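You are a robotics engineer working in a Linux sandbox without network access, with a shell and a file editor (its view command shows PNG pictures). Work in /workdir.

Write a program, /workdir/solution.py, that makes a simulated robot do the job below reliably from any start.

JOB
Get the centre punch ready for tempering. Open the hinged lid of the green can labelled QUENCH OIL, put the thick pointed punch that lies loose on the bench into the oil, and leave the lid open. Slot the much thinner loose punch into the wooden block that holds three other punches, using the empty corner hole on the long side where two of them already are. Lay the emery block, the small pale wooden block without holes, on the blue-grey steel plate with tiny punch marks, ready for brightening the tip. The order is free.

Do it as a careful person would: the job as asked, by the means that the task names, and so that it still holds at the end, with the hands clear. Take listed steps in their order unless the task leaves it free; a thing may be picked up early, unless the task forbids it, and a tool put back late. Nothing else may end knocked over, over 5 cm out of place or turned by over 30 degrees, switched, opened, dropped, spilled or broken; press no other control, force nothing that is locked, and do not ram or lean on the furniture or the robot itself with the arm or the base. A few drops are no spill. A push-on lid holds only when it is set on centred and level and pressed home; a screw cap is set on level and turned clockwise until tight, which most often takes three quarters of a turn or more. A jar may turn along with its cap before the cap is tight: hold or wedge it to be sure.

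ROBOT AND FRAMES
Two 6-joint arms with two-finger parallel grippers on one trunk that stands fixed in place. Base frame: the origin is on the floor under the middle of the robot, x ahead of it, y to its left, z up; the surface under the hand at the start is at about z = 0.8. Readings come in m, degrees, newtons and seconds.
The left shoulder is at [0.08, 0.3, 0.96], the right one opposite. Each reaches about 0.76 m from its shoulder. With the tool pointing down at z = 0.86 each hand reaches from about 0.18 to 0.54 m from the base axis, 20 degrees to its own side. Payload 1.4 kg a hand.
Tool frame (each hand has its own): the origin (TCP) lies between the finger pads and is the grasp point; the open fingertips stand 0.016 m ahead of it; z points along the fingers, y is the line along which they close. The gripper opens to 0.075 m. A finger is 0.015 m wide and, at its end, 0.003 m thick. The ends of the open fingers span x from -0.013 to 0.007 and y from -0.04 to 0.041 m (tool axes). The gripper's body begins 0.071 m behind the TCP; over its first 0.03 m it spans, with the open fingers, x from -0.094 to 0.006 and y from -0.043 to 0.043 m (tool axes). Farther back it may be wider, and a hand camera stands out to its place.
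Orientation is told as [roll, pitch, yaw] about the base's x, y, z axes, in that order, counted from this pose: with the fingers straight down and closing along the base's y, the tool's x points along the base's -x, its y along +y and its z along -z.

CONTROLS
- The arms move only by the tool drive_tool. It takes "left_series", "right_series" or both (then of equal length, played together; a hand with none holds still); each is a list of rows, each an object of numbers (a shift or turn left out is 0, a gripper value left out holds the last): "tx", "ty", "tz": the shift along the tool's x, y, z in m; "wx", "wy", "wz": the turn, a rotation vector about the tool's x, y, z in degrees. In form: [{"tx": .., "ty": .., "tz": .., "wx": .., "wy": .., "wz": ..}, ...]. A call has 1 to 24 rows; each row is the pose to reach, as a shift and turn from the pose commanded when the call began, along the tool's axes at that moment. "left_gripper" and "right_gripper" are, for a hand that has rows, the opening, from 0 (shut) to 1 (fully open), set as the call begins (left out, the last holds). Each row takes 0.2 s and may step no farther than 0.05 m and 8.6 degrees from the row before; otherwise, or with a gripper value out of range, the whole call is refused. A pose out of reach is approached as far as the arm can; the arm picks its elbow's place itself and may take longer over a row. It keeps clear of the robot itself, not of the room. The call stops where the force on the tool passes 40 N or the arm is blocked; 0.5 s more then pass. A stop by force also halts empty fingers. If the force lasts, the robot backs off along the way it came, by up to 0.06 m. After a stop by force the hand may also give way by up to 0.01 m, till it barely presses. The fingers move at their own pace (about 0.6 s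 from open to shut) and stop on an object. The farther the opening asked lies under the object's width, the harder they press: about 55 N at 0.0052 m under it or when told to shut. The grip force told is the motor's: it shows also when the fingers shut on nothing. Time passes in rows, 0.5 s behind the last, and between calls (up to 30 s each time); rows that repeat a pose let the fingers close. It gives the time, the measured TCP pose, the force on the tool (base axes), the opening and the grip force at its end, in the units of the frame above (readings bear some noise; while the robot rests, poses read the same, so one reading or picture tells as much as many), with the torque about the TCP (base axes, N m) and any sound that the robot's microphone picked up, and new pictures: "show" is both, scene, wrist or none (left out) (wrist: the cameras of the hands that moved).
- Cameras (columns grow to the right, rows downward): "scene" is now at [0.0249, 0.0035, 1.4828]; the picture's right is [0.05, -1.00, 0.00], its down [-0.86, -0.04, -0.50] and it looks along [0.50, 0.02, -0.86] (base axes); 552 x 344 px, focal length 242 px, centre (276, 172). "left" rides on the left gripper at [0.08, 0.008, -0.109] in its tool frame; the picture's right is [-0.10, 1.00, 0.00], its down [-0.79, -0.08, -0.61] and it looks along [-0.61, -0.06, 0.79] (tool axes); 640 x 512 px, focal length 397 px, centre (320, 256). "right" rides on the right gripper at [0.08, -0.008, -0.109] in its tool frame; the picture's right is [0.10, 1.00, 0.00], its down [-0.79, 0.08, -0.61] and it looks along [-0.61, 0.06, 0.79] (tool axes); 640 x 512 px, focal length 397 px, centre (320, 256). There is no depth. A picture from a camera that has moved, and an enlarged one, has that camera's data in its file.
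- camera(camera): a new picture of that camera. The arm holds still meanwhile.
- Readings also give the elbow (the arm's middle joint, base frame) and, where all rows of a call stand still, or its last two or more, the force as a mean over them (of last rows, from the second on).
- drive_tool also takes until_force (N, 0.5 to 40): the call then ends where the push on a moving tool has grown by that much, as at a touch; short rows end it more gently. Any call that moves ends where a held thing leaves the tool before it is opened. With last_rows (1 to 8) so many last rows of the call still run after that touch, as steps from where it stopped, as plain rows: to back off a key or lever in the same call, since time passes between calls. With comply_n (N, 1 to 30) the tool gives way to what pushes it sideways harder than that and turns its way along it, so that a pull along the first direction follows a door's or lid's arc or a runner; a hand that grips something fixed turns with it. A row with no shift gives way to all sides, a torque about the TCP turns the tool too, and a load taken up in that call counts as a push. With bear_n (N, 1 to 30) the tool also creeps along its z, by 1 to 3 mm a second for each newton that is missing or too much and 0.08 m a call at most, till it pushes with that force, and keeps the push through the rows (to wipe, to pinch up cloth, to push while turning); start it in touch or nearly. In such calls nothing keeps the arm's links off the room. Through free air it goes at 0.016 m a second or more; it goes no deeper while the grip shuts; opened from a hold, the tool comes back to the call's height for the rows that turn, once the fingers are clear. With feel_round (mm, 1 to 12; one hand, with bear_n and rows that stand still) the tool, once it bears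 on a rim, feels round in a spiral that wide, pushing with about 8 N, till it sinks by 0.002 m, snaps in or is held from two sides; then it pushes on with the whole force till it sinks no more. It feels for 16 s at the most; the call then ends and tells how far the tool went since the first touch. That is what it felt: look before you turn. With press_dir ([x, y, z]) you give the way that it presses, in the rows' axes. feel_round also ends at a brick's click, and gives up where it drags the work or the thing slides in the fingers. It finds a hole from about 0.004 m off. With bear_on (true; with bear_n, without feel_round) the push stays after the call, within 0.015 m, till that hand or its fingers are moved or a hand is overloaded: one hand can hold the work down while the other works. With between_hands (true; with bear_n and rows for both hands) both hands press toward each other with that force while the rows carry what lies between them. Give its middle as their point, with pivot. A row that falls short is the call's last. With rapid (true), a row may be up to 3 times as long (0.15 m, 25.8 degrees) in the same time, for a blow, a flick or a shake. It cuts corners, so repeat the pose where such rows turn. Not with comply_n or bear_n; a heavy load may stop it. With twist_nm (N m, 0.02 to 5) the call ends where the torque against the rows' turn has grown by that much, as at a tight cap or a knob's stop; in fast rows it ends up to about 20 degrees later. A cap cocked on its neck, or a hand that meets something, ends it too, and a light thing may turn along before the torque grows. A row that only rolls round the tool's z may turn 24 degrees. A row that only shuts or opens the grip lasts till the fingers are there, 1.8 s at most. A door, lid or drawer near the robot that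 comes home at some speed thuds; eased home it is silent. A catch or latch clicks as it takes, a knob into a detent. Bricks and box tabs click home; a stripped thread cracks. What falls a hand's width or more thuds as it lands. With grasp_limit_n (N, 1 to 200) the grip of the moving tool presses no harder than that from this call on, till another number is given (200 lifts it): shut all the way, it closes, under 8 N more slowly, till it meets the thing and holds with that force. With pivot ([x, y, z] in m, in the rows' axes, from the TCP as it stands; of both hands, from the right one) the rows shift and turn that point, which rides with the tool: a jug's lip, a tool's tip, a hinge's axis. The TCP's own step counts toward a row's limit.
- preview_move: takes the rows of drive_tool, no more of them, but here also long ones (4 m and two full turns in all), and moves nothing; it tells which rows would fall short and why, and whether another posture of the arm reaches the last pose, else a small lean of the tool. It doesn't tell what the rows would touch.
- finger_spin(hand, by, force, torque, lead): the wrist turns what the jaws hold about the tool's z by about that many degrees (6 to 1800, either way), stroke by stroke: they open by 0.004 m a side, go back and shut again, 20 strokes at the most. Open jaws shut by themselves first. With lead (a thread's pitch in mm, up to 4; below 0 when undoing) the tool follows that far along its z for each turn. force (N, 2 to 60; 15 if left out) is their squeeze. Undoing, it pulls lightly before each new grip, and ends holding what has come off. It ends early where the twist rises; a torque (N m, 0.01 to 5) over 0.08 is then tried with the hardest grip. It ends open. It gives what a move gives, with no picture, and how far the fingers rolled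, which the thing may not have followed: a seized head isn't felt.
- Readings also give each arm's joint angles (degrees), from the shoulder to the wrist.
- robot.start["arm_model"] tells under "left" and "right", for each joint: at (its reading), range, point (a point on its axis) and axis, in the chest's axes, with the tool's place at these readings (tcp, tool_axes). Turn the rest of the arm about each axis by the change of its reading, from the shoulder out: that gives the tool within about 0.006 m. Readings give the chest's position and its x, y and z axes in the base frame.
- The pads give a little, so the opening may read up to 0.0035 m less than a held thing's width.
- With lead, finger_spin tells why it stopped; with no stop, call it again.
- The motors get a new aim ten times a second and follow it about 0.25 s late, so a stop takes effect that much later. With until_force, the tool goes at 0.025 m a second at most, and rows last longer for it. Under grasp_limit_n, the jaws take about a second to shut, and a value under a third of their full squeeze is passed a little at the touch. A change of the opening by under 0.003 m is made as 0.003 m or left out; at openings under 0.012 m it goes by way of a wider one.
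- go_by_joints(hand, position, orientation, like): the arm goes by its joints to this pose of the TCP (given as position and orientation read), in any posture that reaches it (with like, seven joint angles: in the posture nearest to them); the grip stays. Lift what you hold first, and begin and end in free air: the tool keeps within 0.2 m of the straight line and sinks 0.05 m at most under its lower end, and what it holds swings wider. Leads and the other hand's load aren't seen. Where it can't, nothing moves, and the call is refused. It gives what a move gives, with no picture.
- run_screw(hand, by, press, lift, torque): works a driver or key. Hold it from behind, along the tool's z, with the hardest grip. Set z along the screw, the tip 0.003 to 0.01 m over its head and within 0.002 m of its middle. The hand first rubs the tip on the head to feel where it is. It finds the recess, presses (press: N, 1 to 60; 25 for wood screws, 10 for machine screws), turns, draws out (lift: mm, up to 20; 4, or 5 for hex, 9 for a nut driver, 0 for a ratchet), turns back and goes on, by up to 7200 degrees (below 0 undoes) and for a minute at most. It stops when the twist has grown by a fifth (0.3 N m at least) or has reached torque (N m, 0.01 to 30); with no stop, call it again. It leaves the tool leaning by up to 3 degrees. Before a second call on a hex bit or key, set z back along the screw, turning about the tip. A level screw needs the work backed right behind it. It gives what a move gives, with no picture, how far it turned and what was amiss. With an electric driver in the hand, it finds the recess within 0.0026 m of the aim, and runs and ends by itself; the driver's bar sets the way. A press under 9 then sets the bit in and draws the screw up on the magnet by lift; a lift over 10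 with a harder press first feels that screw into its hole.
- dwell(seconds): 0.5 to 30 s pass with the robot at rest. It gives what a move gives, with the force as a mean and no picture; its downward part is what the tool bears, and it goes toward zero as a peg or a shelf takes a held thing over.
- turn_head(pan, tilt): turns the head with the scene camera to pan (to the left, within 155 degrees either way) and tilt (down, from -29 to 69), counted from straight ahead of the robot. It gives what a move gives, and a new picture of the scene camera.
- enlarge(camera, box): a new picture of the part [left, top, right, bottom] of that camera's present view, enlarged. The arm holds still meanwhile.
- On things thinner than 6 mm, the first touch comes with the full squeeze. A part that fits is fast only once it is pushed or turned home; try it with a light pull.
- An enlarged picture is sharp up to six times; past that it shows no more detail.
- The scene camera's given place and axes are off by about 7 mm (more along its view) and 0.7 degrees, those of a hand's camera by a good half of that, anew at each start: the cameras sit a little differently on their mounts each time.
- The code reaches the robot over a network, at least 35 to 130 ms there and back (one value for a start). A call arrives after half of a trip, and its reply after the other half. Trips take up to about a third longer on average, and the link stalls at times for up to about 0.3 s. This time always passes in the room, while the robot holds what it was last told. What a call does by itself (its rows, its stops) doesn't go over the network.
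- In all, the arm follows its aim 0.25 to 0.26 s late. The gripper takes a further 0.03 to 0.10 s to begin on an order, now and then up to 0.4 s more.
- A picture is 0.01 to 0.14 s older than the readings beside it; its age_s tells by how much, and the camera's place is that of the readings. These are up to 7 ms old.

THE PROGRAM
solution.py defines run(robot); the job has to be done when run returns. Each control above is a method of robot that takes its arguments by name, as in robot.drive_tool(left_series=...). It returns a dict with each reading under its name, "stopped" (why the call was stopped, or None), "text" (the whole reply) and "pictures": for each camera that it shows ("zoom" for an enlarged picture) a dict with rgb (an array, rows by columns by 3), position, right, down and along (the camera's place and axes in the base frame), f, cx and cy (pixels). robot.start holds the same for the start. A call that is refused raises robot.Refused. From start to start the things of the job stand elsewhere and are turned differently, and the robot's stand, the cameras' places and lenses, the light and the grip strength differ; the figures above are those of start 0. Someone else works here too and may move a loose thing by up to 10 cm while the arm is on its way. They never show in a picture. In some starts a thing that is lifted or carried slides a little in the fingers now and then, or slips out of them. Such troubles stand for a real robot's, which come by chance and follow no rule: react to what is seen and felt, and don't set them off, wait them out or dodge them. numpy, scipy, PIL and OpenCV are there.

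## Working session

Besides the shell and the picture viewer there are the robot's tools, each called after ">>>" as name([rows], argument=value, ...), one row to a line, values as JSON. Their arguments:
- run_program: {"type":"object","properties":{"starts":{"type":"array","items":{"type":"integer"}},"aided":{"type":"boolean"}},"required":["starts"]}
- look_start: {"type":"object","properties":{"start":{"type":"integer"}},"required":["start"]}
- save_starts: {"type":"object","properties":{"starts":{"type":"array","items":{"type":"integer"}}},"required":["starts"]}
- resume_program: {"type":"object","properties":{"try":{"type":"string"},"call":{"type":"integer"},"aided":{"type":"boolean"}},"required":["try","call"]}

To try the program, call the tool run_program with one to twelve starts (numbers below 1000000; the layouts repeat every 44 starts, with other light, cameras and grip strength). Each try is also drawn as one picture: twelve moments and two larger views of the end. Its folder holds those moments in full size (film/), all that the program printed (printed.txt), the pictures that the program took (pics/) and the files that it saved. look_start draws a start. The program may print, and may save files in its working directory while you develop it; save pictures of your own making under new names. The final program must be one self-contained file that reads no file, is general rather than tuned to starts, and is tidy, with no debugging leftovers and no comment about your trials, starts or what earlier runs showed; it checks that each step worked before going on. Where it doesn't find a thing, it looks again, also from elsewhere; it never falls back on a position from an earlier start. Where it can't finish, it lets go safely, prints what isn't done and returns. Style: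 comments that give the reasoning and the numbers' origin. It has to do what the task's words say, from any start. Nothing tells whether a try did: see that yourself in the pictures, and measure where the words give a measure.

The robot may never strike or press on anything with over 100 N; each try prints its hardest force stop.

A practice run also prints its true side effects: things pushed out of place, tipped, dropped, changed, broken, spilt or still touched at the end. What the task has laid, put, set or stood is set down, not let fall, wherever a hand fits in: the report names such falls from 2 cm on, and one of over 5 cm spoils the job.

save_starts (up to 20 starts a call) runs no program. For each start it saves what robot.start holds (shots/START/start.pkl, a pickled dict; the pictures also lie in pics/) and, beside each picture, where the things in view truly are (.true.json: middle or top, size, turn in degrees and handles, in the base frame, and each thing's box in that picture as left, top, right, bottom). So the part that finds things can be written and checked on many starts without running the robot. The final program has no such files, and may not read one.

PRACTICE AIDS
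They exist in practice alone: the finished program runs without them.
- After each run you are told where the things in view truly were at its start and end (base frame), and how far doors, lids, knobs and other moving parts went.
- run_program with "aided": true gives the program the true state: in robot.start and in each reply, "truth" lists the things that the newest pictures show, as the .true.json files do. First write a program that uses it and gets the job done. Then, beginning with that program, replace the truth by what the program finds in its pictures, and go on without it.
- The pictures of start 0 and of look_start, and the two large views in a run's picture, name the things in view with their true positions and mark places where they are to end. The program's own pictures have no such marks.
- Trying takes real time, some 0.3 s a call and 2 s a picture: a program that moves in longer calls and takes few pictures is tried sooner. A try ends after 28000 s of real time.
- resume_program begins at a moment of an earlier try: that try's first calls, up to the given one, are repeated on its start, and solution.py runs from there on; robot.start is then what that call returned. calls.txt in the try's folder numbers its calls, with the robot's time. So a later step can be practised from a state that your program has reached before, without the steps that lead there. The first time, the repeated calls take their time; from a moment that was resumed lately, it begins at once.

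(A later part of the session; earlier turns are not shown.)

```bash
cd /workdir; mkdir -p dev; cat > dev/tab.py <<'E'
import json,pickle,glob
def truth(s):
    T={}
    for c in ('left','right','scene'):
        for t in json.load(open(f'/workdir/shots/{s}/pics/000_{c}.true.json'))['things']:
            T[t['name']]=t
    return T
if __name__=='__main__':
  names=set()
  for s in range(44):
    T=truth(s); names|=set(T)
    d=pickle.load(open(f'shots/{s}/start.pkl','rb'))
    def f(n):
        t=T.get(n)
        if not t: return '   --none--         '
        c=t.get('centre') or t.get('top')
        return '%.3f %6.3f %4d'%(c[0],c[1],t.get('yaw',0))
    print(s,'|',' | '.join(f(n) for n in ['oil quench can','stout centre punch','medium pin punch','emery block','scribed steel plate','punch block','second punch block hole']), T['oil quench can']['foot_top_z'], d['head pan, tilt'])
  print(names)
  for s in range(44):
    T=truth(s)
    d=pickle.load(open(f'shots/{s}/start.pkl','rb'))
    l=T['quench can lid']
    print(s,l['centre'],l['handles'],l['axis'],l['pivot'],l['now'],l['shut_open'],[T[n]['size'] for n in ['oil quench can','stout centre punch','medium pin punch','emery block','scribed steel plate'] if n in T],d['left_position'],d['right_position'], d['chest position'])
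E
python3 dev/tab.py
```

```text
0 | 0.554  0.017   86 | 0.377  0.068  115 | 0.359  0.298   58 | 0.460 -0.255  135 | 0.699 -0.146   81 | 0.530  0.310  -90 | 0.488  0.289  -90 [0.8, 0.98] [2.8, 59.7]
1 | 0.680 -0.008  -24 | 0.443 -0.088 -116 | 0.441  0.057  -91 | 0.438 -0.242  -22 | 0.693 -0.201 -113 | 0.530  0.260  -90 | 0.488  0.239  -90 [0.8, 0.98] [-8.6, 42.2]
2 | 0.745  0.080  -41 | 0.432 -0.076   56 | 0.511  0.076  -73 | 0.450 -0.209 -158 | 0.666 -0.150   10 | 0.580  0.260  -90 | 0.538  0.239  -90 [0.8, 0.98] [-13.5, 50.5]
3 | 0.625  0.080   98 | 0.372 -0.077  -59 | 0.341  0.214 -145 | 0.442 -0.273 -104 | 0.655 -0.150  -85 | 0.480  0.260  -90 | 0.438  0.239  -90 [0.8, 0.98] [-15.1, 59.0]
4 | 0.605  0.053  110 | 0.356 -0.081 -170 | 0.433  0.164   14 | 0.378 -0.294 -135 | 0.625 -0.100 -148 | 0.480  0.260  -90 | 0.438  0.239  -90 [0.8, 0.98] [-21.9, 54.1]
5 | 0.594  0.098   75 | 0.338 -0.067  -64 | 0.359  0.192 -110 | 0.502 -0.215  153 | 0.676 -0.076  -78 | 0.480  0.310  -90 | 0.438  0.289  -90 [0.8, 0.98] [12.1, 48.5]
6 | 0.549 -0.045  158 | 0.432 -0.197  130 | 0.421 -0.012 -119 | 0.452 -0.351   52 | 0.742 -0.164 -170 | 0.580  0.110  -90 | 0.538  0.089  -90 [0.8, 0.98] [-4.3, 42.0]
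7 | 0.738  0.074   -3 | 0.443 -0.084  -26 | 0.505  0.061 -116 | 0.633 -0.273  -37 | 0.642 -0.087 -175 | 0.580  0.260  -90 | 0.538  0.239  -90 [0.8, 0.98] [3.9, 46.9]
8 | 0.531  0.118   76 | 0.330 -0.117   83 | 0.315  0.120  103 | 0.427 -0.047  179 | 0.652 -0.117  121 | 0.480  0.310  -90 | 0.438  0.289  -90 [0.8, 0.98] [21.2, 55.6]
9 | 0.615  0.107   51 | 0.404 -0.080  -11 | 0.379  0.073   94 | 0.518 -0.266   27 | 0.532 -0.041  -92 | 0.480  0.260  -90 | 0.438  0.239  -90 [0.8, 0.98] [-12.0, 59.4]
10 | 0.600  0.018  171 | 0.552 -0.120 -142 | 0.443  0.076  161 | 0.569 -0.334   49 | 0.759 -0.092    7 | 0.580  0.210  -90 | 0.538  0.189  -90 [0.8, 0.98] [-8.4, 56.4]
11 | 0.598  0.043   53 | 0.381 -0.149 -109 | 0.387  0.072  178 | 0.586 -0.309  107 | 0.715 -0.238  -97 | 0.530  0.210  -90 | 0.488  0.189  -90 [0.8, 0.98] [13.1, 57.6]
12 | 0.634 -0.033   56 | 0.483 -0.070  117 | 0.420  0.188 -104 | 0.427 -0.213   40 | 0.669 -0.228    4 | 0.580  0.210  -90 | 0.538  0.189  -90 [0.8, 0.98] [-9.7, 48.9]
13 | 0.671 -0.005  -34 | 0.362 -0.062  125 | 0.379  0.074  107 | 0.399 -0.282  -70 | 0.703 -0.172   99 | 0.530  0.210  -90 | 0.488  0.189  -90 [0.8, 0.98] [-18.4, 52.9]
14 | 0.568  0.272  111 | 0.417  0.250  -79 | 0.347  0.488  -89 | 0.611  0.072   88 | 0.730  0.179  116 | 0.530  0.560  -90 | 0.488  0.539  -90 [0.8, 0.98] [16.0, 55.5]
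15 | 0.547  0.020    1 | 0.503 -0.176  112 | 0.428  0.163  -77 | 0.408 -0.230 -111 | 0.656 -0.167  171 | 0.580  0.210  -90 | 0.538  0.189  -90 [0.8, 0.98] [-14.7, 42.1]
16 | 0.560  0.087  -88 | 0.445 -0.027   95 | 0.370  0.159   41 | 0.449 -0.306   46 | 0.587 -0.176  161 | 0.530  0.260  -90 | 0.488  0.239  -90 [0.8, 0.98] [-0.9, 46.5]
17 | 0.448  0.209   74 | 0.316  0.065   46 | 0.324  0.416 -144 | 0.424 -0.117   30 | 0.653  0.128   42 | 0.480  0.410  -90 |    --none--          [0.8, 0.98] [24.1, 58.0]
18 | 0.610  0.103  -90 | 0.400  0.006  -59 | 0.393  0.242   26 | 0.388 -0.218  130 | 0.736 -0.172   34 | 0.530  0.260  -90 | 0.488  0.239  -90 [0.8, 0.98] [-19.2, 51.6]
19 | 0.515  0.040  -25 | 0.381 -0.090   28 | 0.371  0.249   64 | 0.438 -0.218  108 | 0.643 -0.171   89 | 0.530  0.260  -90 | 0.488  0.239  -90 [0.8, 0.98] [10.0, 59.5]
20 | 0.517  0.035  131 | 0.378 -0.143   70 | 0.378  0.246  -98 | 0.438 -0.298  -69 | 0.582 -0.166  156 | 0.480  0.210  -90 | 0.438  0.189  -90 [0.8, 0.98] [1.6, 52.6]
21 | 0.477  0.099 -167 | 0.464 -0.068   34 | 0.343  0.175   59 | 0.424 -0.246 -161 | 0.626 -0.075  168 | 0.480  0.310  -90 | 0.438  0.289  -90 [0.8, 0.98] [-15.5, 55.2]
22 | 0.569  0.077   67 | 0.384 -0.187   68 | 0.460  0.073  -85 | 0.512 -0.112 -168 | 0.666 -0.240   91 | 0.530  0.260  -90 | 0.488  0.239  -90 [0.8, 0.98] [4.2, 55.0]
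23 | 0.631  0.169   57 | 0.453 -0.006   -6 | 0.425  0.120 -168 | 0.469 -0.063   -2 | 0.645 -0.059  -71 | 0.530  0.310  -90 | 0.488  0.289  -90 [0.8, 0.98] [5.9, 54.5]
24 | 0.629  0.111 -102 | 0.330 -0.093  178 | 0.332  0.214   95 | 0.468 -0.106   -7 | 0.609 -0.168   72 | 0.480  0.310  -90 | 0.438  0.289  -90 [0.8, 0.98] [0.1, 45.6]
25 | 0.614  0.099  165 | 0.424 -0.036 -131 | 0.439  0.259   86 | 0.512 -0.157   44 | 0.733 -0.216  147 | 0.580  0.260  -90 | 0.538  0.239  -90 [0.8, 0.98] [8.1, 48.0]
26 | 0.582  0.121  -88 | 0.541 -0.017    4 | 0.438  0.296 -158 | 0.587 -0.193  -66 | 0.701 -0.124   66 | 0.580  0.310  -90 | 0.538  0.289  -90 [0.8, 0.98] [0.5, 43.5]
27 | 0.538  0.016  103 | 0.559 -0.209 -177 | 0.475  0.119  -11 | 0.544 -0.350 -163 | 0.739 -0.111   76 | 0.580  0.210  -90 | 0.538  0.189  -90 [0.8, 0.98] [1.7, 49.9]
28 | 0.511  0.303   20 | 0.429  0.146  134 | 0.373  0.442 -168 | 0.413 -0.022   82 | 0.693  0.221  -48 | 0.530  0.460  -90 |    --none--          [0.8, 0.98] [15.8, 55.0]
29 | 0.606  0.034  -78 | 0.431 -0.023  -75 | 0.344  0.213   69 | 0.320 -0.120  -74 | 0.625 -0.181  112 | 0.480  0.260  -90 | 0.438  0.239  -90 [0.8, 0.98] [13.5, 57.4]
30 | 0.613  0.146   87 | 0.397  0.087   61 | 0.329  0.204   18 | 0.521 -0.214   96 | 0.669 -0.029   65 | 0.480  0.310  -90 | 0.438  0.289  -90 [0.8, 0.98] [17.0, 55.4]
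31 | 0.709  0.100 -170 | 0.540 -0.034    9 | 0.483  0.291   81 | 0.612 -0.285   50 | 0.745 -0.186   98 | 0.580  0.260  -90 | 0.538  0.239  -90 [0.8, 0.98] [-12.1, 54.9]
32 | 0.424  0.264 -112 | 0.379  0.127   17 | 0.389  0.433  -78 | 0.459 -0.063   16 | 0.691  0.215  -63 | 0.530  0.460  -90 | 0.488  0.439  -90 [0.8, 0.98] [14.0, 49.6]
33 | 0.650  0.000 -136 | 0.417 -0.185 -169 | 0.391  0.016   37 | 0.579 -0.315  -18 | 0.694 -0.191 -125 | 0.530  0.210  -90 | 0.488  0.189  -90 [0.8, 0.98] [-2.9, 53.8]
34 | 0.562  0.096  -93 | 0.452  0.070   75 | 0.479  0.200   20 | 0.556 -0.253  150 | 0.708 -0.089  -69 | 0.580  0.310  -90 | 0.538  0.289  -90 [0.8, 0.98] [-8.2, 44.0]
35 | 0.614  0.186  -91 | 0.401  0.003  133 | 0.369  0.252 -146 | 0.423 -0.218  -72 | 0.657  0.055   19 | 0.530  0.310  -90 | 0.488  0.289  -90 [0.8, 0.98] [4.6, 45.7]
36 | 0.677  0.029   -4 | 0.474 -0.023   23 | 0.540  0.070   -1 | 0.471 -0.212  -64 | 0.643 -0.124    6 | 0.580  0.210  -90 | 0.538  0.189  -90 [0.8, 0.98] [12.9, 53.1]
37 | 0.576  0.068  -95 | 0.537 -0.069  -66 | 0.411  0.050  -40 | 0.392 -0.233  -20 | 0.654 -0.199  101 | 0.530  0.260  -90 | 0.488  0.239  -90 [0.8, 0.98] [6.2, 49.6]
38 | 0.528  0.037 -177 | 0.368 -0.029 -135 | 0.432  0.170   26 | 0.569 -0.284  -53 | 0.725 -0.122  -43 | 0.530  0.260  -90 | 0.488  0.239  -90 [0.8, 0.98] [-13.4, 52.1]
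39 | 0.464  0.029  -95 | 0.343 -0.076 -178 | 0.348  0.048  -68 | 0.497 -0.242  150 | 0.608 -0.004   48 | 0.430  0.260  -90 | 0.388  0.239  -90 [0.8, 0.98] [13.2, 57.7]
40 | 0.661  0.044  170 | 0.434 -0.087  174 | 0.470  0.060  -13 | 0.394 -0.244 -107 | 0.636 -0.098   10 | 0.530  0.260  -90 | 0.488  0.239  -90 [0.8, 0.98] [8.4, 52.6]
41 | 0.663  0.016   91 | 0.547 -0.152  121 | 0.383  0.165  127 | 0.426 -0.165   51 | 0.682 -0.212  -85 | 0.530  0.260  -90 | 0.488  0.239  -90 [0.8, 0.98] [-8.2, 56.2]
42 | 0.435  0.263 -179 | 0.346  0.168 -178 | 0.357  0.542 -118 | 0.541  0.002  -38 | 0.672  0.226  -87 | 0.480  0.510  -90 | 0.438  0.489  -90 [0.8, 0.98] [32.3, 61.3]
43 | 0.588  0.062   21 | 0.332 -0.143 -180 | 0.336  0.093   -8 | 0.391 -0.238   61 | 0.671 -0.141 -109 | 0.480  0.210  -90 | 0.438  0.189  -90 [0.8, 0.98] [-4.5, 54.7]
{'felt wax pad', 'scribed steel plate', 'wire brush', 'medium pin punch', 'second punch block hole', 'rubbing stone', 'stout centre punch', 'forge gas knob', 'forge door', 'beeswax tin', 'emery block', 'abrasives drawer', 'medium flat-nosed punch', 'short flat-nosed punch', 'punch block', 'rusty steel plate', 'spark button', 'quench can lid', 'long flat-nosed punch', 'oil quench can', 'punch drawer'}
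0 [0.556, 0.017, 0.986] [[0.584, 0.015, 1.01]] [-0.06, -1.0, 0.0] [0.495, 0.021, 0.984] -0.0 [0.0, 105.0] [[0.12, 0.12, 0.18], [0.116, 0.022, 0.022], [0.12, 0.014, 0.014], [0.11, 0.042, 0.023], [0.1, 0.07, 0.012]] [0.3975, 0.303, 0.8859] [0.3977, -0.299, 0.8844] [0.0, 0.0, 0.9598]
1 [0.679, -0.01, 0.986] [[0.668, -0.036, 1.01]] [-0.92, 0.4, 0.0] [0.704, 0.046, 0.984] -0.0 [0.0, 105.0] [[0.12, 0.12, 0.18], [0.116, 0.022, 0.022], [0.12, 0.014, 0.014], [0.11, 0.042, 0.023], [0.1, 0.07, 0.012]] [0.3939, 0.3024, 0.8934] [0.3982, -0.299, 0.8844] [0.0, -0.0, 0.9599]
2 [0.744, 0.078, 0.986] [[0.725, 0.057, 1.01]] [-0.76, 0.65, 0.0] [0.784, 0.125, 0.984] -0.0 [0.0, 105.0] [[0.12, 0.12, 0.18], [0.116, 0.022, 0.022], [0.12, 0.014, 0.014], [0.11, 0.042, 0.023], [0.1, 0.07, 0.012]] [0.3971, 0.3008, 0.8853] [0.3988, -0.3005, 0.8844] [0.0001, 0.0, 0.9599]
3 [0.627, 0.08, 0.986] [[0.655, 0.084, 1.01]] [0.14, -0.99, 0.0] [0.567, 0.072, 0.984] -0.0 [0.0, 105.0] [[0.12, 0.12, 0.18], [0.116, 0.022, 0.022], [0.12, 0.014, 0.014], [0.11, 0.042, 0.023], [0.1, 0.07, 0.012]] [0.307, 0.3001, 0.8846] [0.3957, -0.2973, 0.8839] [0.0002, 0.0001, 0.9599]
4 [0.607, 0.054, 0.986] [[0.633, 0.063, 1.01]] [0.34, -0.94, 0.0] [0.55, 0.033, 0.984] -0.0 [0.0, 105.0] [[0.12, 0.12, 0.18], [0.116, 0.022, 0.022], [0.12, 0.014, 0.014], [0.11, 0.042, 0.023], [0.1, 0.07, 0.012]] [0.3068, 0.3, 0.8848] [0.3962, -0.3028, 0.8842] [0.0, 0.0001, 0.9599]
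5 [0.596, 0.097, 0.986] [[0.623, 0.09, 1.01]] [-0.27, -0.96, 0.0] [0.537, 0.114, 0.984] -0.0 [0.0, 105.0] [[0.12, 0.12, 0.18], [0.116, 0.022, 0.022], [0.12, 0.014, 0.014], [0.11, 0.042, 0.023], [0.1, 0.07, 0.012]] [0.3985, 0.3013, 0.8846] [0.397, -0.3008, 0.8843] [-0.0, 0.0001, 0.9601]
6 [0.55, -0.043, 0.986] [[0.56, -0.017, 1.01]] [0.93, -0.37, 0.0] [0.527, -0.1, 0.984] -0.0 [0.0, 105.0] [[0.12, 0.12, 0.18], [0.116, 0.022, 0.022], [0.12, 0.014, 0.014], [0.11, 0.042, 0.023], [0.1, 0.07, 0.012]] [0.3965, 0.2977, 0.8858] [0.3982, -0.3009, 0.8847] [-0.0, 0.0001, 0.9601]
7 [0.738, 0.072, 0.986] [[0.737, 0.044, 1.01]] [-1.0, 0.05, 0.0] [0.741, 0.133, 0.984] -0.0 [0.0, 105.0] [[0.12, 0.12, 0.18], [0.116, 0.022, 0.022], [0.12, 0.014, 0.014], [0.11, 0.042, 0.023], [0.1, 0.07, 0.012]] [0.3983, 0.3012, 0.8855] [0.3944, -0.3032, 0.8846] [-0.0001, 0.0001, 0.9602]
8 [0.533, 0.118, 0.986] [[0.56, 0.111, 1.01]] [-0.24, -0.97, 0.0] [0.474, 0.132, 0.984] -0.0 [0.0, 105.0] [[0.12, 0.12, 0.18], [0.116, 0.022, 0.022], [0.12, 0.014, 0.014], [0.11, 0.042, 0.023], [0.1, 0.07, 0.012]] [0.3975, 0.3028, 0.8858] [0.3989, -0.2991, 0.8849] [-0.0001, 0.0001, 0.96]
9 [0.617, 0.106, 0.986] [[0.638, 0.088, 1.01]] [-0.63, -0.77, 0.0] [0.569, 0.144, 0.984] -0.0 [0.0, 105.0] [[0.12, 0.12, 0.18], [0.116, 0.022, 0.022], [0.12, 0.014, 0.014], [0.11, 0.042, 0.023], [0.1, 0.07, 0.012]] [0.3067, 0.2985, 0.8851] [0.3972, -0.3027, 0.8842] [-0.0001, 0.0001, 0.96]
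10 [0.6, 0.02, 0.986] [[0.605, 0.048, 1.01]] [0.99, -0.15, 0.0] [0.591, -0.04, 0.984] -0.0 [0.0, 105.0] [[0.12, 0.12, 0.18], [0.116, 0.022, 0.022], [0.12, 0.014, 0.014], [0.11, 0.042, 0.023], [0.1, 0.07, 0.012]] [0.3947, 0.3, 0.8895] [0.3981, -0.3003, 0.8845] [0.0, 0.0, 0.9598]
11 [0.6, 0.042, 0.986] [[0.622, 0.025, 1.01]] [-0.6, -0.8, 0.0] [0.551, 0.079, 0.984] -0.0 [0.0, 105.0] [[0.12, 0.12, 0.18], [0.116, 0.022, 0.022], [0.12, 0.014, 0.014], [0.11, 0.042, 0.023], [0.1, 0.07, 0.012]] [0.3991, 0.2976, 0.8855] [0.3983, -0.3015, 0.8845] [0.0, 0.0002, 0.9599]
12 [0.636, -0.034, 0.986] [[0.659, -0.05, 1.01]] [-0.55, -0.83, 0.0] [0.585, 0.0, 0.984] -0.0 [0.0, 105.0] [[0.12, 0.12, 0.18], [0.116, 0.022, 0.022], [0.12, 0.014, 0.014], [0.11, 0.042, 0.023], [0.1, 0.07, 0.012]] [0.3976, 0.3028, 0.8856] [0.3971, -0.3028, 0.8847] [-0.0001, 0.0001, 0.9599]
13 [0.67, -0.007, 0.986] [[0.654, -0.03, 1.01]] [-0.83, 0.56, 0.0] [0.704, 0.044, 0.984] -0.0 [0.0, 105.0] [[0.12, 0.12, 0.18], [0.116, 0.022, 0.022], [0.12, 0.014, 0.014], [0.11, 0.042, 0.023], [0.1, 0.07, 0.012]] [0.3998, 0.3, 0.8849] [0.3982, -0.2971, 0.884] [-0.0002, -0.0002, 0.96]
14 [0.57, 0.273, 0.986] [[0.596, 0.283, 1.01]] [0.36, -0.93, 0.0] [0.513, 0.251, 0.984] -0.0 [0.0, 105.0] [[0.12, 0.12, 0.18], [0.116, 0.022, 0.022], [0.12, 0.014, 0.014], [0.11, 0.042, 0.023], [0.1, 0.07, 0.012]] [0.3934, 0.2999, 0.8891] [0.3955, -0.3001, 0.8844] [-0.0, -0.0002, 0.96]
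15 [0.547, 0.018, 0.986] [[0.547, -0.01, 1.01]] [-1.0, -0.01, 0.0] [0.546, 0.079, 0.984] -0.0 [0.0, 105.0] [[0.12, 0.12, 0.18], [0.116, 0.022, 0.022], [0.12, 0.014, 0.014], [0.11, 0.042, 0.023], [0.1, 0.07, 0.012]] [0.395, 0.2989, 0.8866] [0.3965, -0.3025, 0.8844] [0.0001, -0.0001, 0.9599]
16 [0.558, 0.087, 0.986] [[0.53, 0.086, 1.01]] [-0.04, 1.0, 0.0] [0.619, 0.09, 0.984] -0.0 [0.0, 105.0] [[0.12, 0.12, 0.18], [0.116, 0.022, 0.022], [0.12, 0.014, 0.014], [0.11, 0.042, 0.023], [0.1, 0.07, 0.012]] [0.3979, 0.3005, 0.8858] [0.3977, -0.3031, 0.8845] [-0.0, -0.0001, 0.9599]
17 [0.45, 0.208, 0.986] [[0.477, 0.201, 1.01]] [-0.27, -0.96, 0.0] [0.391, 0.225, 0.984] -0.0 [0.0, 105.0] [[0.12, 0.12, 0.18], [0.116, 0.022, 0.022], [0.12, 0.014, 0.014], [0.11, 0.042, 0.023], [0.1, 0.07, 0.012]] [0.3026, 0.3007, 0.8851] [0.3971, -0.2999, 0.8846] [-0.0001, 0.0001, 0.9598]
18 [0.608, 0.103, 0.986] [[0.58, 0.103, 1.01]] [-0.01, 1.0, 0.0] [0.669, 0.103, 0.984] -0.0 [0.0, 105.0] [[0.12, 0.12, 0.18], [0.116, 0.022, 0.022], [0.12, 0.014, 0.014], [0.11, 0.042, 0.023], [0.1, 0.07, 0.012]] [0.3995, 0.297, 0.8849] [0.3994, -0.3008, 0.8844] [-0.0001, -0.0001, 0.96]
19 [0.514, 0.038, 0.986] [[0.502, 0.013, 1.01]] [-0.9, 0.43, 0.0] [0.54, 0.093, 0.984] -0.0 [0.0, 105.0] [[0.12, 0.12, 0.18], [0.116, 0.022, 0.022], [0.12, 0.014, 0.014], [0.11, 0.042, 0.023], [0.1, 0.07, 0.012]] [0.3973, 0.3015, 0.8847] [0.3973, -0.2987, 0.8841] [-0.0001, 0.0, 0.9599]
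20 [0.519, 0.036, 0.986] [[0.54, 0.055, 1.01]] [0.66, -0.75, 0.0] [0.473, -0.004, 0.984] -0.0 [0.0, 105.0] [[0.12, 0.12, 0.18], [0.116, 0.022, 0.022], [0.12, 0.014, 0.014], [0.11, 0.042, 0.023], [0.1, 0.07, 0.012]] [0.3974, 0.3007, 0.8849] [0.3969, -0.3026, 0.8842] [0.0001, -0.0001, 0.96]
21 [0.477, 0.101, 0.986] [[0.47, 0.128, 1.01]] [0.97, 0.23, 0.0] [0.49, 0.042, 0.984] -0.0 [0.0, 105.0] [[0.12, 0.12, 0.18], [0.116, 0.022, 0.022], [0.12, 0.014, 0.014], [0.11, 0.042, 0.023], [0.1, 0.07, 0.012]] [0.3971, 0.299, 0.8852] [0.3985, -0.3012, 0.8845] [-0.0001, 0.0, 0.9598]
22 [0.571, 0.076, 0.986] [[0.597, 0.065, 1.01]] [-0.39, -0.92, 0.0] [0.515, 0.1, 0.984] -0.0 [0.0, 105.0] [[0.12, 0.12, 0.18], [0.116, 0.022, 0.022], [0.12, 0.014, 0.014], [0.11, 0.042, 0.023], [0.1, 0.07, 0.012]] [0.3989, 0.3018, 0.8841] [0.3995, -0.3001, 0.8841] [0.0, 0.0001, 0.9601]
23 [0.633, 0.168, 0.986] [[0.656, 0.153, 1.01]] [-0.54, -0.84, 0.0] [0.581, 0.201, 0.984] -0.0 [0.0, 105.0] [[0.12, 0.12, 0.18], [0.116, 0.022, 0.022], [0.12, 0.014, 0.014], [0.11, 0.042, 0.023], [0.1, 0.07, 0.012]] [0.3987, 0.2993, 0.8856] [0.3941, -0.3002, 0.8844] [-0.0001, -0.0001, 0.9601]
24 [0.627, 0.111, 0.986] [[0.6, 0.117, 1.01]] [0.2, 0.98, 0.0] [0.687, 0.099, 0.984] -0.0 [0.0, 105.0] [[0.12, 0.12, 0.18], [0.116, 0.022, 0.022], [0.12, 0.014, 0.014], [0.11, 0.042, 0.023], [0.1, 0.07, 0.012]] [0.3966, 0.2995, 0.885] [0.3959, -0.3013, 0.8844] [0.0001, -0.0, 0.96]
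25 [0.615, 0.101, 0.986] [[0.622, 0.128, 1.01]] [0.96, -0.26, 0.0] [0.598, 0.042, 0.984] -0.0 [0.0, 105.0] [[0.12, 0.12, 0.18], [0.116, 0.022, 0.022], [0.12, 0.014, 0.014], [0.11, 0.042, 0.023], [0.1, 0.07, 0.012]] [0.397, 0.3002, 0.885] [0.3973, -0.2991, 0.8842] [0.0002, -0.0001, 0.96]
26 [0.58, 0.121, 0.986] [[0.552, 0.12, 1.01]] [-0.03, 1.0, 0.0] [0.641, 0.123, 0.984] -0.0 [0.0, 105.0] [[0.12, 0.12, 0.18], [0.116, 0.022, 0.022], [0.12, 0.014, 0.014], [0.11, 0.042, 0.023], [0.1, 0.07, 0.012]] [0.3971, 0.3008, 0.885] [0.3968, -0.3009, 0.8843] [0.0, 0.0002, 0.9601]
27 [0.54, 0.016, 0.986] [[0.567, 0.023, 1.01]] [0.22, -0.97, 0.0] [0.481, 0.003, 0.984] -0.0 [0.0, 105.0] [[0.12, 0.12, 0.18], [0.116, 0.022, 0.022], [0.12, 0.014, 0.014], [0.11, 0.042, 0.023], [0.1, 0.07, 0.012]] [0.3973, 0.2997, 0.8848] [0.3965, -0.2995, 0.8843] [-0.0, -0.0001, 0.9597]
28 [0.512, 0.301, 0.986] [[0.521, 0.275, 1.01]] [-0.94, -0.34, 0.0] [0.491, 0.358, 0.984] -0.0 [0.0, 105.0] [[0.12, 0.12, 0.18], [0.116, 0.022, 0.022], [0.12, 0.014, 0.014], [0.11, 0.042, 0.023], [0.1, 0.07, 0.012]] [0.3063, 0.3002, 0.8849] [0.3976, -0.2994, 0.8845] [0.0, 0.0001, 0.96]
29 [0.604, 0.034, 0.986] [[0.577, 0.028, 1.01]] [-0.2, 0.98, 0.0] [0.664, 0.046, 0.984] -0.0 [0.0, 105.0] [[0.12, 0.12, 0.18], [0.116, 0.022, 0.022], [0.12, 0.014, 0.014], [0.11, 0.042, 0.023], [0.1, 0.07, 0.012]] [0.3054, 0.3, 0.8849] [0.3966, -0.3029, 0.8844] [-0.0001, 0.0001, 0.96]
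30 [0.615, 0.146, 0.986] [[0.643, 0.145, 1.01]] [-0.05, -1.0, 0.0] [0.554, 0.149, 0.984] -0.0 [0.0, 105.0] [[0.12, 0.12, 0.18], [0.116, 0.022, 0.022], [0.12, 0.014, 0.014], [0.11, 0.042, 0.023], [0.1, 0.07, 0.012]] [0.3938, 0.3005, 0.8927] [0.3972, -0.3032, 0.8844] [0.0001, -0.0, 0.96]
31 [0.709, 0.102, 0.986] [[0.704, 0.13, 1.01]] [0.99, 0.17, 0.0] [0.719, 0.042, 0.984] -0.0 [0.0, 105.0] [[0.12, 0.12, 0.18], [0.116, 0.022, 0.022], [0.12, 0.014, 0.014], [0.11, 0.042, 0.023], [0.1, 0.07, 0.012]] [0.3978, 0.2984, 0.886] [0.3971, -0.3029, 0.8841] [-0.0002, 0.0001, 0.9599]
32 [0.422, 0.265, 0.986] [[0.396, 0.275, 1.01]] [0.38, 0.93, 0.0] [0.479, 0.242, 0.984] -0.0 [0.0, 105.0] [[0.12, 0.12, 0.18], [0.116, 0.022, 0.022], [0.12, 0.014, 0.014], [0.11, 0.042, 0.023], [0.1, 0.07, 0.012]] [0.499, 0.2995, 0.8924] [0.3969, -0.2993, 0.8846] [-0.0001, -0.0002, 0.96]
33 [0.649, 0.001, 0.986] [[0.629, 0.022, 1.01]] [0.72, 0.69, 0.0] [0.691, -0.043, 0.984] -0.0 [0.0, 105.0] [[0.12, 0.12, 0.18], [0.116, 0.022, 0.022], [0.12, 0.014, 0.014], [0.11, 0.042, 0.023], [0.1, 0.07, 0.012]] [0.3998, 0.3002, 0.8857] [0.3977, -0.3016, 0.8846] [-0.0, -0.0001, 0.96]
34 [0.56, 0.096, 0.986] [[0.532, 0.098, 1.01]] [0.05, 1.0, 0.0] [0.621, 0.093, 0.984] -0.0 [0.0, 105.0] [[0.12, 0.12, 0.18], [0.116, 0.022, 0.022], [0.12, 0.014, 0.014], [0.11, 0.042, 0.023], [0.1, 0.07, 0.012]] [0.3968, 0.2998, 0.8853] [0.3988, -0.301, 0.8846] [0.0001, 0.0002, 0.9601]
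35 [0.612, 0.186, 0.986] [[0.584, 0.187, 1.01]] [0.02, 1.0, 0.0] [0.673, 0.185, 0.984] -0.0 [0.0, 105.0] [[0.12, 0.12, 0.18], [0.116, 0.022, 0.022], [0.12, 0.014, 0.014], [0.11, 0.042, 0.023], [0.1, 0.07, 0.012]] [0.3942, 0.3004, 0.8891] [0.3992, -0.301, 0.8847] [0.0, 0.0, 0.96]
36 [0.677, 0.027, 0.986] [[0.675, -0.001, 1.01]] [-1.0, 0.07, 0.0] [0.681, 0.088, 0.984] -0.0 [0.0, 105.0] [[0.12, 0.12, 0.18], [0.116, 0.022, 0.022], [0.12, 0.014, 0.014], [0.11, 0.042, 0.023], [0.1, 0.07, 0.012]] [0.3993, 0.3015, 0.8846] [0.3967, -0.3005, 0.8842] [-0.0001, 0.0, 0.9599]
37 [0.574, 0.068, 0.986] [[0.546, 0.071, 1.01]] [0.09, 1.0, 0.0] [0.635, 0.063, 0.984] -0.0 [0.0, 105.0] [[0.12, 0.12, 0.18], [0.116, 0.022, 0.022], [0.12, 0.014, 0.014], [0.11, 0.042, 0.023], [0.1, 0.07, 0.012]] [0.3982, 0.2995, 0.8851] [0.3976, -0.2976, 0.8841] [0.0001, -0.0001, 0.9599]
38 [0.528, 0.039, 0.986] [[0.526, 0.067, 1.01]] [1.0, 0.05, 0.0] [0.531, -0.022, 0.984] -0.0 [0.0, 105.0] [[0.12, 0.12, 0.18], [0.116, 0.022, 0.022], [0.12, 0.014, 0.014], [0.11, 0.042, 0.023], [0.1, 0.07, 0.012]] [0.3979, 0.3017, 0.8816] [0.3944, -0.301, 0.8842] [-0.0, 0.0001, 0.96]
39 [0.462, 0.029, 0.986] [[0.434, 0.031, 1.01]] [0.08, 1.0, 0.0] [0.523, 0.024, 0.984] -0.0 [0.0, 105.0] [[0.12, 0.12, 0.18], [0.116, 0.022, 0.022], [0.12, 0.014, 0.014], [0.11, 0.042, 0.023], [0.1, 0.07, 0.012]] [0.307, 0.3005, 0.8849] [0.3981, -0.3006, 0.8845] [-0.0002, -0.0001, 0.9601]
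40 [0.661, 0.046, 0.986] [[0.666, 0.074, 1.01]] [0.99, -0.17, 0.0] [0.651, -0.014, 0.984] -0.0 [0.0, 105.0] [[0.12, 0.12, 0.18], [0.116, 0.022, 0.022], [0.12, 0.014, 0.014], [0.11, 0.042, 0.023], [0.1, 0.07, 0.012]] [0.3991, 0.3035, 0.8858] [0.3974, -0.3016, 0.8844] [0.0, -0.0, 0.96]
41 [0.665, 0.016, 0.986] [[0.693, 0.017, 1.01]] [0.02, -1.0, 0.0] [0.604, 0.015, 0.984] -0.0 [0.0, 105.0] [[0.12, 0.12, 0.18], [0.116, 0.022, 0.022], [0.12, 0.014, 0.014], [0.11, 0.042, 0.023], [0.1, 0.07, 0.012]] [0.3964, 0.3033, 0.8862] [0.3967, -0.3, 0.8844] [0.0, -0.0001, 0.96]
42 [0.435, 0.265, 0.986] [[0.435, 0.293, 1.01]] [1.0, 0.01, 0.0] [0.436, 0.204, 0.984] -0.0 [0.0, 105.0] [[0.12, 0.12, 0.18], [0.116, 0.022, 0.022], [0.12, 0.014, 0.014], [0.11, 0.042, 0.023], [0.1, 0.07, 0.012]] [0.3766, 0.4112, 0.887] [0.3966, -0.2997, 0.8845] [-0.0002, -0.0001, 0.9599]
43 [0.589, 0.06, 0.986] [[0.599, 0.034, 1.01]] [-0.93, -0.36, 0.0] [0.567, 0.117, 0.984] -0.0 [0.0, 105.0] [[0.12, 0.12, 0.18], [0.116, 0.022, 0.022], [0.12, 0.014, 0.014], [0.11, 0.042, 0.023], [0.1, 0.07, 0.012]] [0.3964, 0.2998, 0.8855] [0.3965, -0.3032, 0.8845] [0.0, 0.0001, 0.96]
```

```bash
cd /workdir; cat > dev/mont.py <<'E'
import pickle,sys,cv2,numpy as np
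def mont(ims,cols,out,scale=1):
    h=max(i.shape[0] for i in ims);w=max(i.shape[1] for i in ims)
    rows=(len(ims)+cols-1)//cols
    M=np.zeros((rows*h,cols*w,3),np.uint8)
    for k,i in enumerate(ims):
        M[k//cols*h:k//cols*h+i.shape[0],k%cols*w:k%cols*w+i.shape[1]]=i
    if scale!=1: M=cv2.resize(M,None,fx=scale,fy=scale,interpolation=cv2.INTER_AREA if scale<1 else cv2.INTER_CUBIC)
    cv2.imwrite(out,M[:,:,::-1])
if __name__=='__main__':
    ims=[]
    for s in (0,2,14,17,23,32):
        d=pickle.load(open(f'shots/{s}/start.pkl','rb'))
        ims.append(cv2.resize(d['pictures']['scene']['rgb'],None,fx=1.5,fy=1.5,interpolation=cv2.INTER_CUBIC))
    mont(ims,2,'dev/m.png')
E
python3 dev/mont.py
```

```text
(no output)
```

View /workdir/dev/m.png

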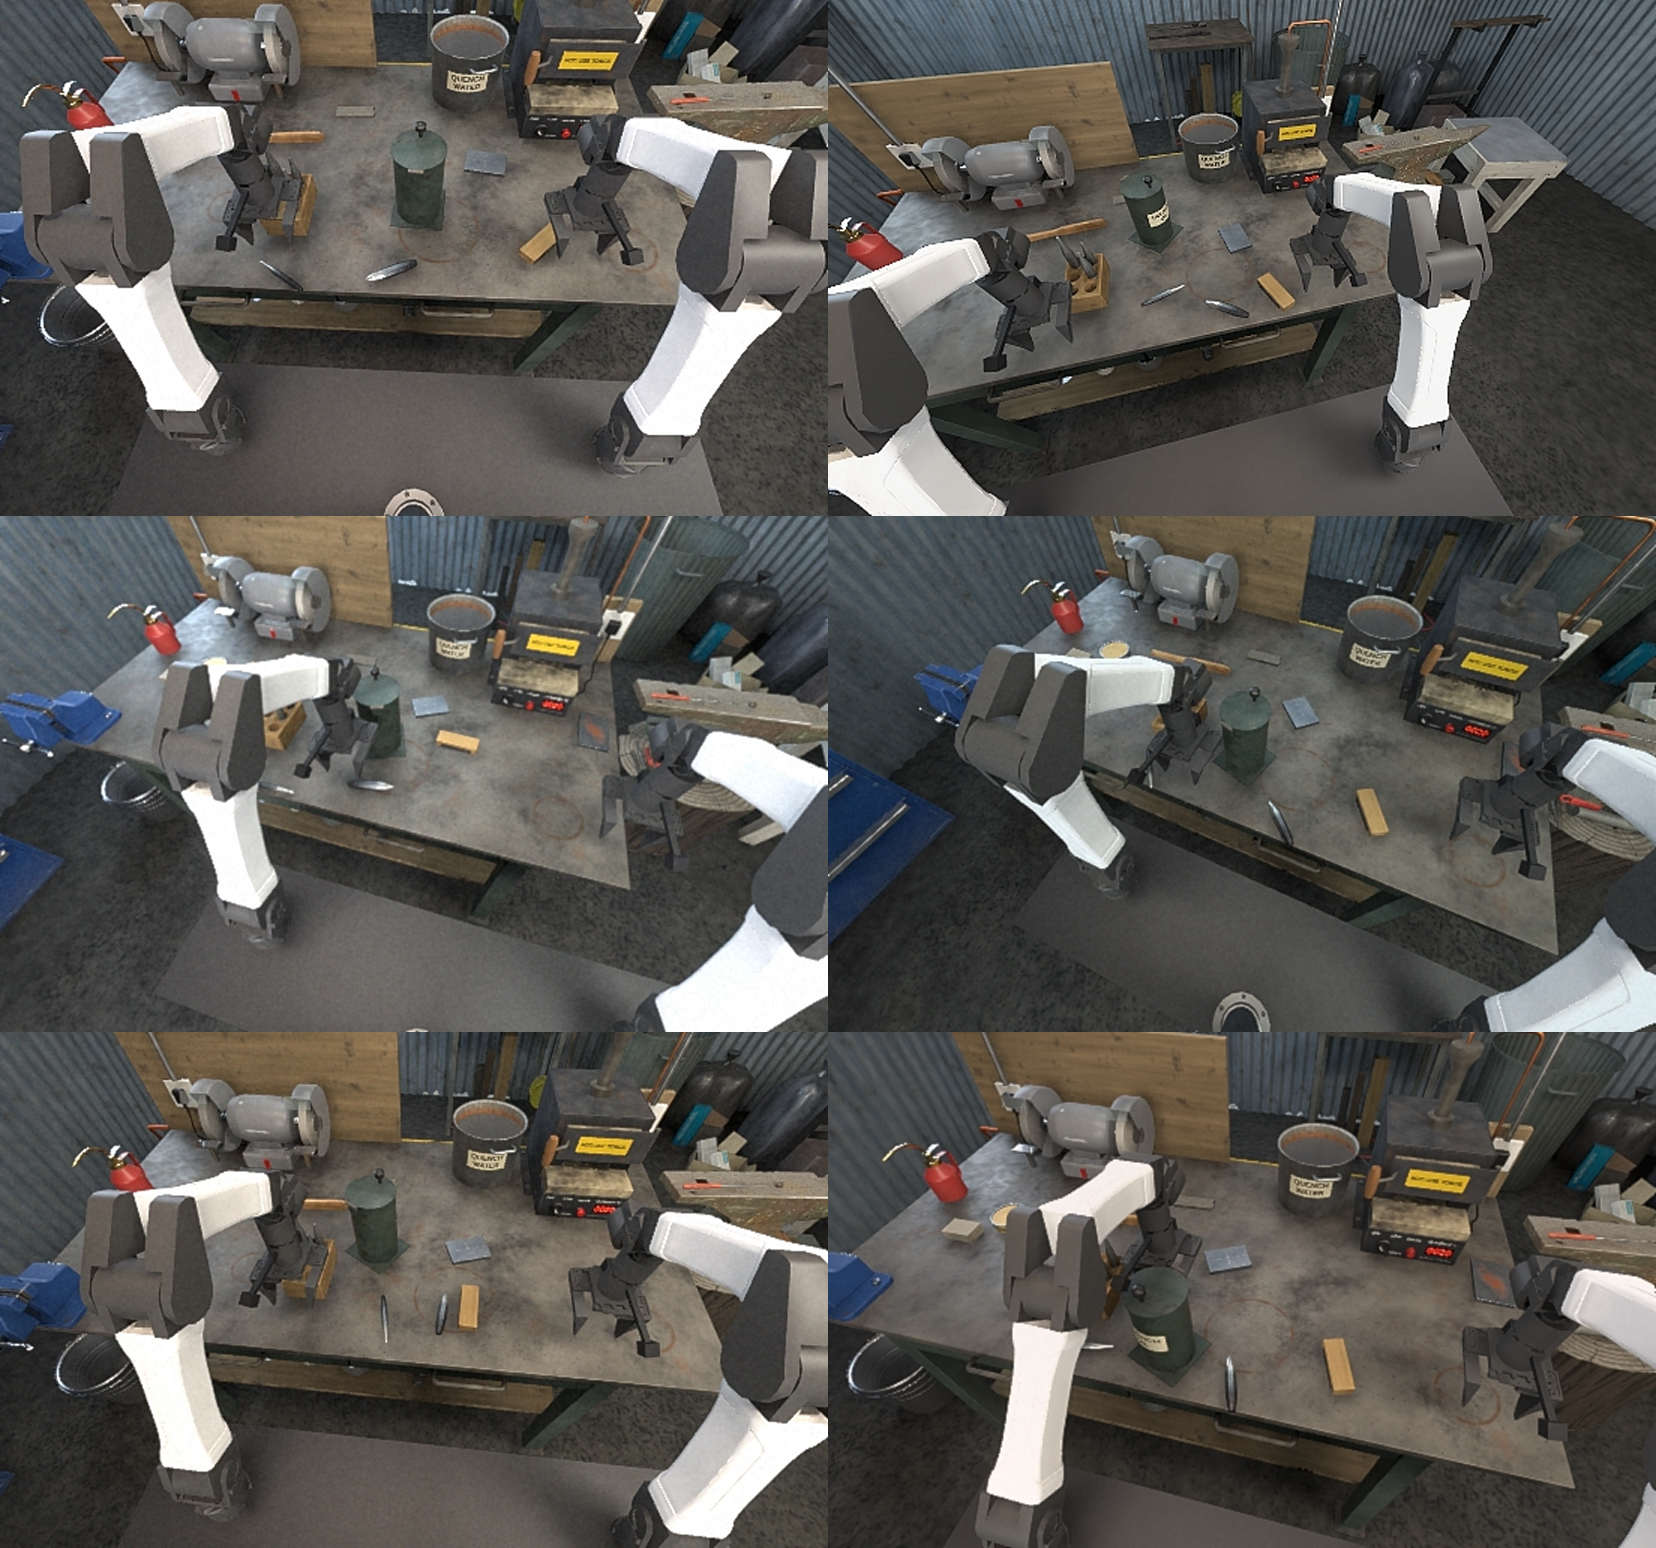

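```bash
cd /workdir; cat > solution.py <<'E'
import numpy as np, pickle
from scipy.spatial.transform import Rotation as Ro
R0=np.diag([-1.,1,-1])
def rot(o): return Ro.from_euler('xyz',o,degrees=True).as_matrix()@R0
def proj(c,p):
    d=np.array(p)-c['position']; z=d@c['along']
    return np.array([c['cx']+c['f']*(d@c['right'])/z,c['cy']+c['f']*(d@c['down'])/z])
def run(robot):
    s=robot.start
    T={t['name']:t for t in s['truth']} if isinstance(s['truth'],list) else s['truth']
    print(type(s['truth']), list(T)[:3])
    r=robot.drive_tool(left_series=[{'tz':-0.04*i} for i in range(1,6)],right_series=[{'tz':-0.04*i} for i in range(1,6)],show='both')
    print(r['text'])
    print(r.keys())
    for h,sg in (('left',1),('right',-1)):
        try:
            r=robot.go_by_joints(hand=h,position=[0.2,0.6*sg,1.1],orientation=[0,0,60*sg])
            print(r['text'])
        except robot.Refused as e: print('refused',e)
    r=robot.turn_head(pan=5,tilt=52)
    print(r['text'])
    T={t['name']:t for t in r['truth']}
    c=r['pictures']['scene']
    for n in ['oil quench can','quench can lid','punch block','stout centre punch','medium pin punch','emery block','scribed steel plate']:
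        u=proj(c,T[n]['centre'])
        z=robot.enlarge(camera='scene',box=[int(u[0]-46),int(u[1]-36),int(u[0]+46),int(u[1]+36)])
        print(n,{k:(v if k!='rgb' else v.shape) for k,v in z['pictures']['zoom'].items()}, z['text'])
    z=robot.enlarge(camera='scene',box=[140,80,416,252])
    print({k:(v if k!='rgb' else v.shape) for k,v in z['pictures']['zoom'].items()})
    print(robot.preview_move(left_series=[{'tx':-0.3,'ty':-0.5}])['text'])
E
```

```text
(no output)
```

>>> run_program(starts=[0], aided=true)

```text
start 0: the program ran to its end; ended at 3 s after 13 calls; force stops 0; side effects: none; picture: runs/005_start0/film.png
truly, at the start (base frame, m): quench can lid middle [0.556, 0.017, 0.986], turned to -0.0 degrees (shut 0.0, open 105.0); stout centre punch middle [0.377, 0.068, 0.811], turned 115.0 degrees; oil quench can middle [0.554, 0.017, 0.89], turned 86.0 degrees; medium pin punch middle [0.359, 0.298, 0.807], turned 58.0 degrees; second punch block hole top [0.488, 0.289, 0.812], turned -90.0 degrees; emery block middle [0.46, -0.255, 0.811], turned 135.0 degrees; scribed steel plate middle [0.699, -0.146, 0.806], turned 81.0 degrees; medium flat-nosed punch middle [0.53, 0.289, 0.877], turned -7.0 degrees; punch block middle [0.53, 0.31, 0.83], turned -90.0 degrees; short flat-nosed punch middle [0.572, 0.289, 0.872], turned -18.0 degrees; long flat-nosed punch middle [0.572, 0.331, 0.887], turned -17.0 degrees; punch drawer middle [0.52, 0.489, 0.692], slid to 0.0 (shut 0.0, open 0.33); abrasives drawer middle [0.52, -0.08, 0.692], slid to 0.0 (shut 0.0, open 0.33); wire brush middle [0.767, 0.409, 0.814], turned -86.0 degrees; forge gas knob middle [0.787, -0.288, 0.835], turned to 0.0 degrees (shut 0.0, open 160.0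); rusty steel plate middle [0.76, -0.535, 0.805], turned -2.0 degrees
truly, at the end (base frame, m): quench can lid middle [0.556, 0.017, 0.986], turned to -0.0 degrees (shut 0.0, open 105.0); stout centre punch middle [0.377, 0.068, 0.811], turned 115.0 degrees; oil quench can middle [0.554, 0.017, 0.89], turned 86.0 degrees; medium pin punch middle [0.359, 0.298, 0.807], turned 58.0 degrees; second punch block hole top [0.488, 0.289, 0.812], turned -90.0 degrees; emery block middle [0.46, -0.255, 0.811], turned 135.0 degrees; scribed steel plate middle [0.699, -0.146, 0.806], turned 81.0 degrees; medium flat-nosed punch middle [0.53, 0.289, 0.877], turned -7.0 degrees; long flat-nosed punch middle [0.572, 0.331, 0.887], turned -17.0 degrees; punch block middle [0.53, 0.31, 0.83], turned -90.0 degrees; short flat-nosed punch middle [0.572, 0.289, 0.872], turned -18.0 degrees; punch drawer middle [0.52, 0.489, 0.692], slid to 0.0 (shut 0.0, open 0.33); abrasives drawer middle [0.52, -0.08, 0.692], slid to 0.0 (shut 0.0, open 0.33); wire brush middle [0.767, 0.409, 0.814], turned -86.0 degrees; forge gas knob middle [0.787, -0.288, 0.835], turned to 0.0 degrees (shut 0.0, open 160.0); spark button middle [0.785, -0.35, 0.833], slid to -0.0 (shut 0.0, open 0.006)
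truly, parts that move: quench can lid turns from 0 (shut) to 105 (open) degrees: -0 at the start, -0 to -0 on the way, -0 at the end; punch drawer slides from 0 (shut) to 330 (open) mm: 0 at the start, 0 to 0 on the way, 0 at the end; abrasives drawer slides from 0 (shut) to 330 (open) mm: 0 at the start, 0 to 0 on the way, 0 at the end; forge gas knob turns from 0 (shut) to 160 (open) degrees: 0 at the start, 0 to 0 on the way, 0 at the end; spark button slides from 0 (shut) to 6 (open) mm: -0 at the start, -0 to -0 on the way, -0 at the end
ng': array([ 0.6131,  0.0531, -0.7882]), 'f': 1154.7, 'cx': 228.2, 'cy': 229.3, 'age_s': 0.05, 'rgb': (344, 552, 3)} 4.78 times; it has an f, cx and cy of its own
quench can lid {'position': array([0.0338, 0.0069, 1.493 ]), 'right': array([ 0.0862, -0.9963,  0.    ]), 'down': array([-0.7853, -0.068 , -0.6154]), 'along': array([ 0.6131,  0.0531, -0.7882]), 'f': 1154.7, 'cx': 223.4, 'cy': 334.4, 'age_s': 0.029, 'rgb': (344, 552, 3)} 4.78 times; it has an f, cx and cy of its own
punch block {'position': array([0.0338, 0.0069, 1.493 ]), 'right': array([ 0.0862, -0.9963,  0.    ]), 'down': array([-0.7852, -0.068 , -0.6154]), 'along': array([ 0.6131,  0.0531, -0.7882]), 'f': 1154.7, 'cx': 634.3, 'cy': 176.8, 'age_s': 0.043, 'rgb': (344, 552, 3)} 4.78 times; it has an f, cx and cy of its own
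stout centre punch {'position': array([0.0338, 0.0069, 1.493 ]), 'right': array([ 0.0862, -0.9963,  0.    ]), 'down': array([-0.7852, -0.068 , -0.6154]), 'along': array([ 0.6132,  0.0531, -0.7882]), 'f': 1154.7, 'cx': 328.6, 'cy': -47.8, 'age_s': 0.022, 'rgb': (344, 552, 3)} 4.78 times; it has an f, cx and cy of its own
medium pin punch {'position': array([0.0338, 0.0069, 1.493 ]), 'right': array([ 0.0862, -0.9963,  0.    ]), 'down': array([-0.7852, -0.068 , -0.6154]), 'along': array([ 0.6132,  0.0531, -0.7882]), 'f': 1154.7, 'cx': 677.3, 'cy': -52.6, 'age_s': 0.035, 'rgb': (344, 552, 3)} 4.78 times; it has an f, cx and cy of its own
emery block {'position': array([0.0338, 0.0069, 1.493 ]), 'right': array([ 0.0862, -0.9963,  0.    ]), 'down': array([-0.7852, -0.068 , -0.6154]), 'along': array([ 0.6132,  0.0531, -0.7882]), 'f': 1154.7, 'cx': -158.8, 'cy': 23.9, 'age_s': 0.049, 'rgb': (344, 552, 3)} 4.78 times; it has an f, cx and cy of its own
scribed steel plate {'position': array([0.0338, 0.0069, 1.493 ]), 'right': array([ 0.0862, -0.9963,  0.    ]), 'down': array([-0.7852, -0.068 , -0.6154]), 'along': array([ 0.6132,  0.0531, -0.7882]), 'f': 1154.7, 'cx': 22.8, 'cy': 281.9, 'age_s': 0.028, 'rgb': (344, 552, 3)} 4.78 times; it has an f, cx and cy of its own
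{'position': array([0.0338, 0.0069, 1.493 ]), 'right': array([ 0.0862, -0.9963,  0.    ]), 'down': array([-0.7852, -0.068 , -0.6154]), 'along': array([ 0.6132,  0.0531, -0.7882]), 'f': 483.4, 'cx': 272.0, 'cy': 184.0, 'age_s': 0.018, 'rgb': (344, 552, 3)}
left hand would fall short: row 1 (row 1: joint 4 at its end (1 is at the shoulder); short by 0.571 m and 0.0 degrees; no clear posture reaches the last pose from here)
```

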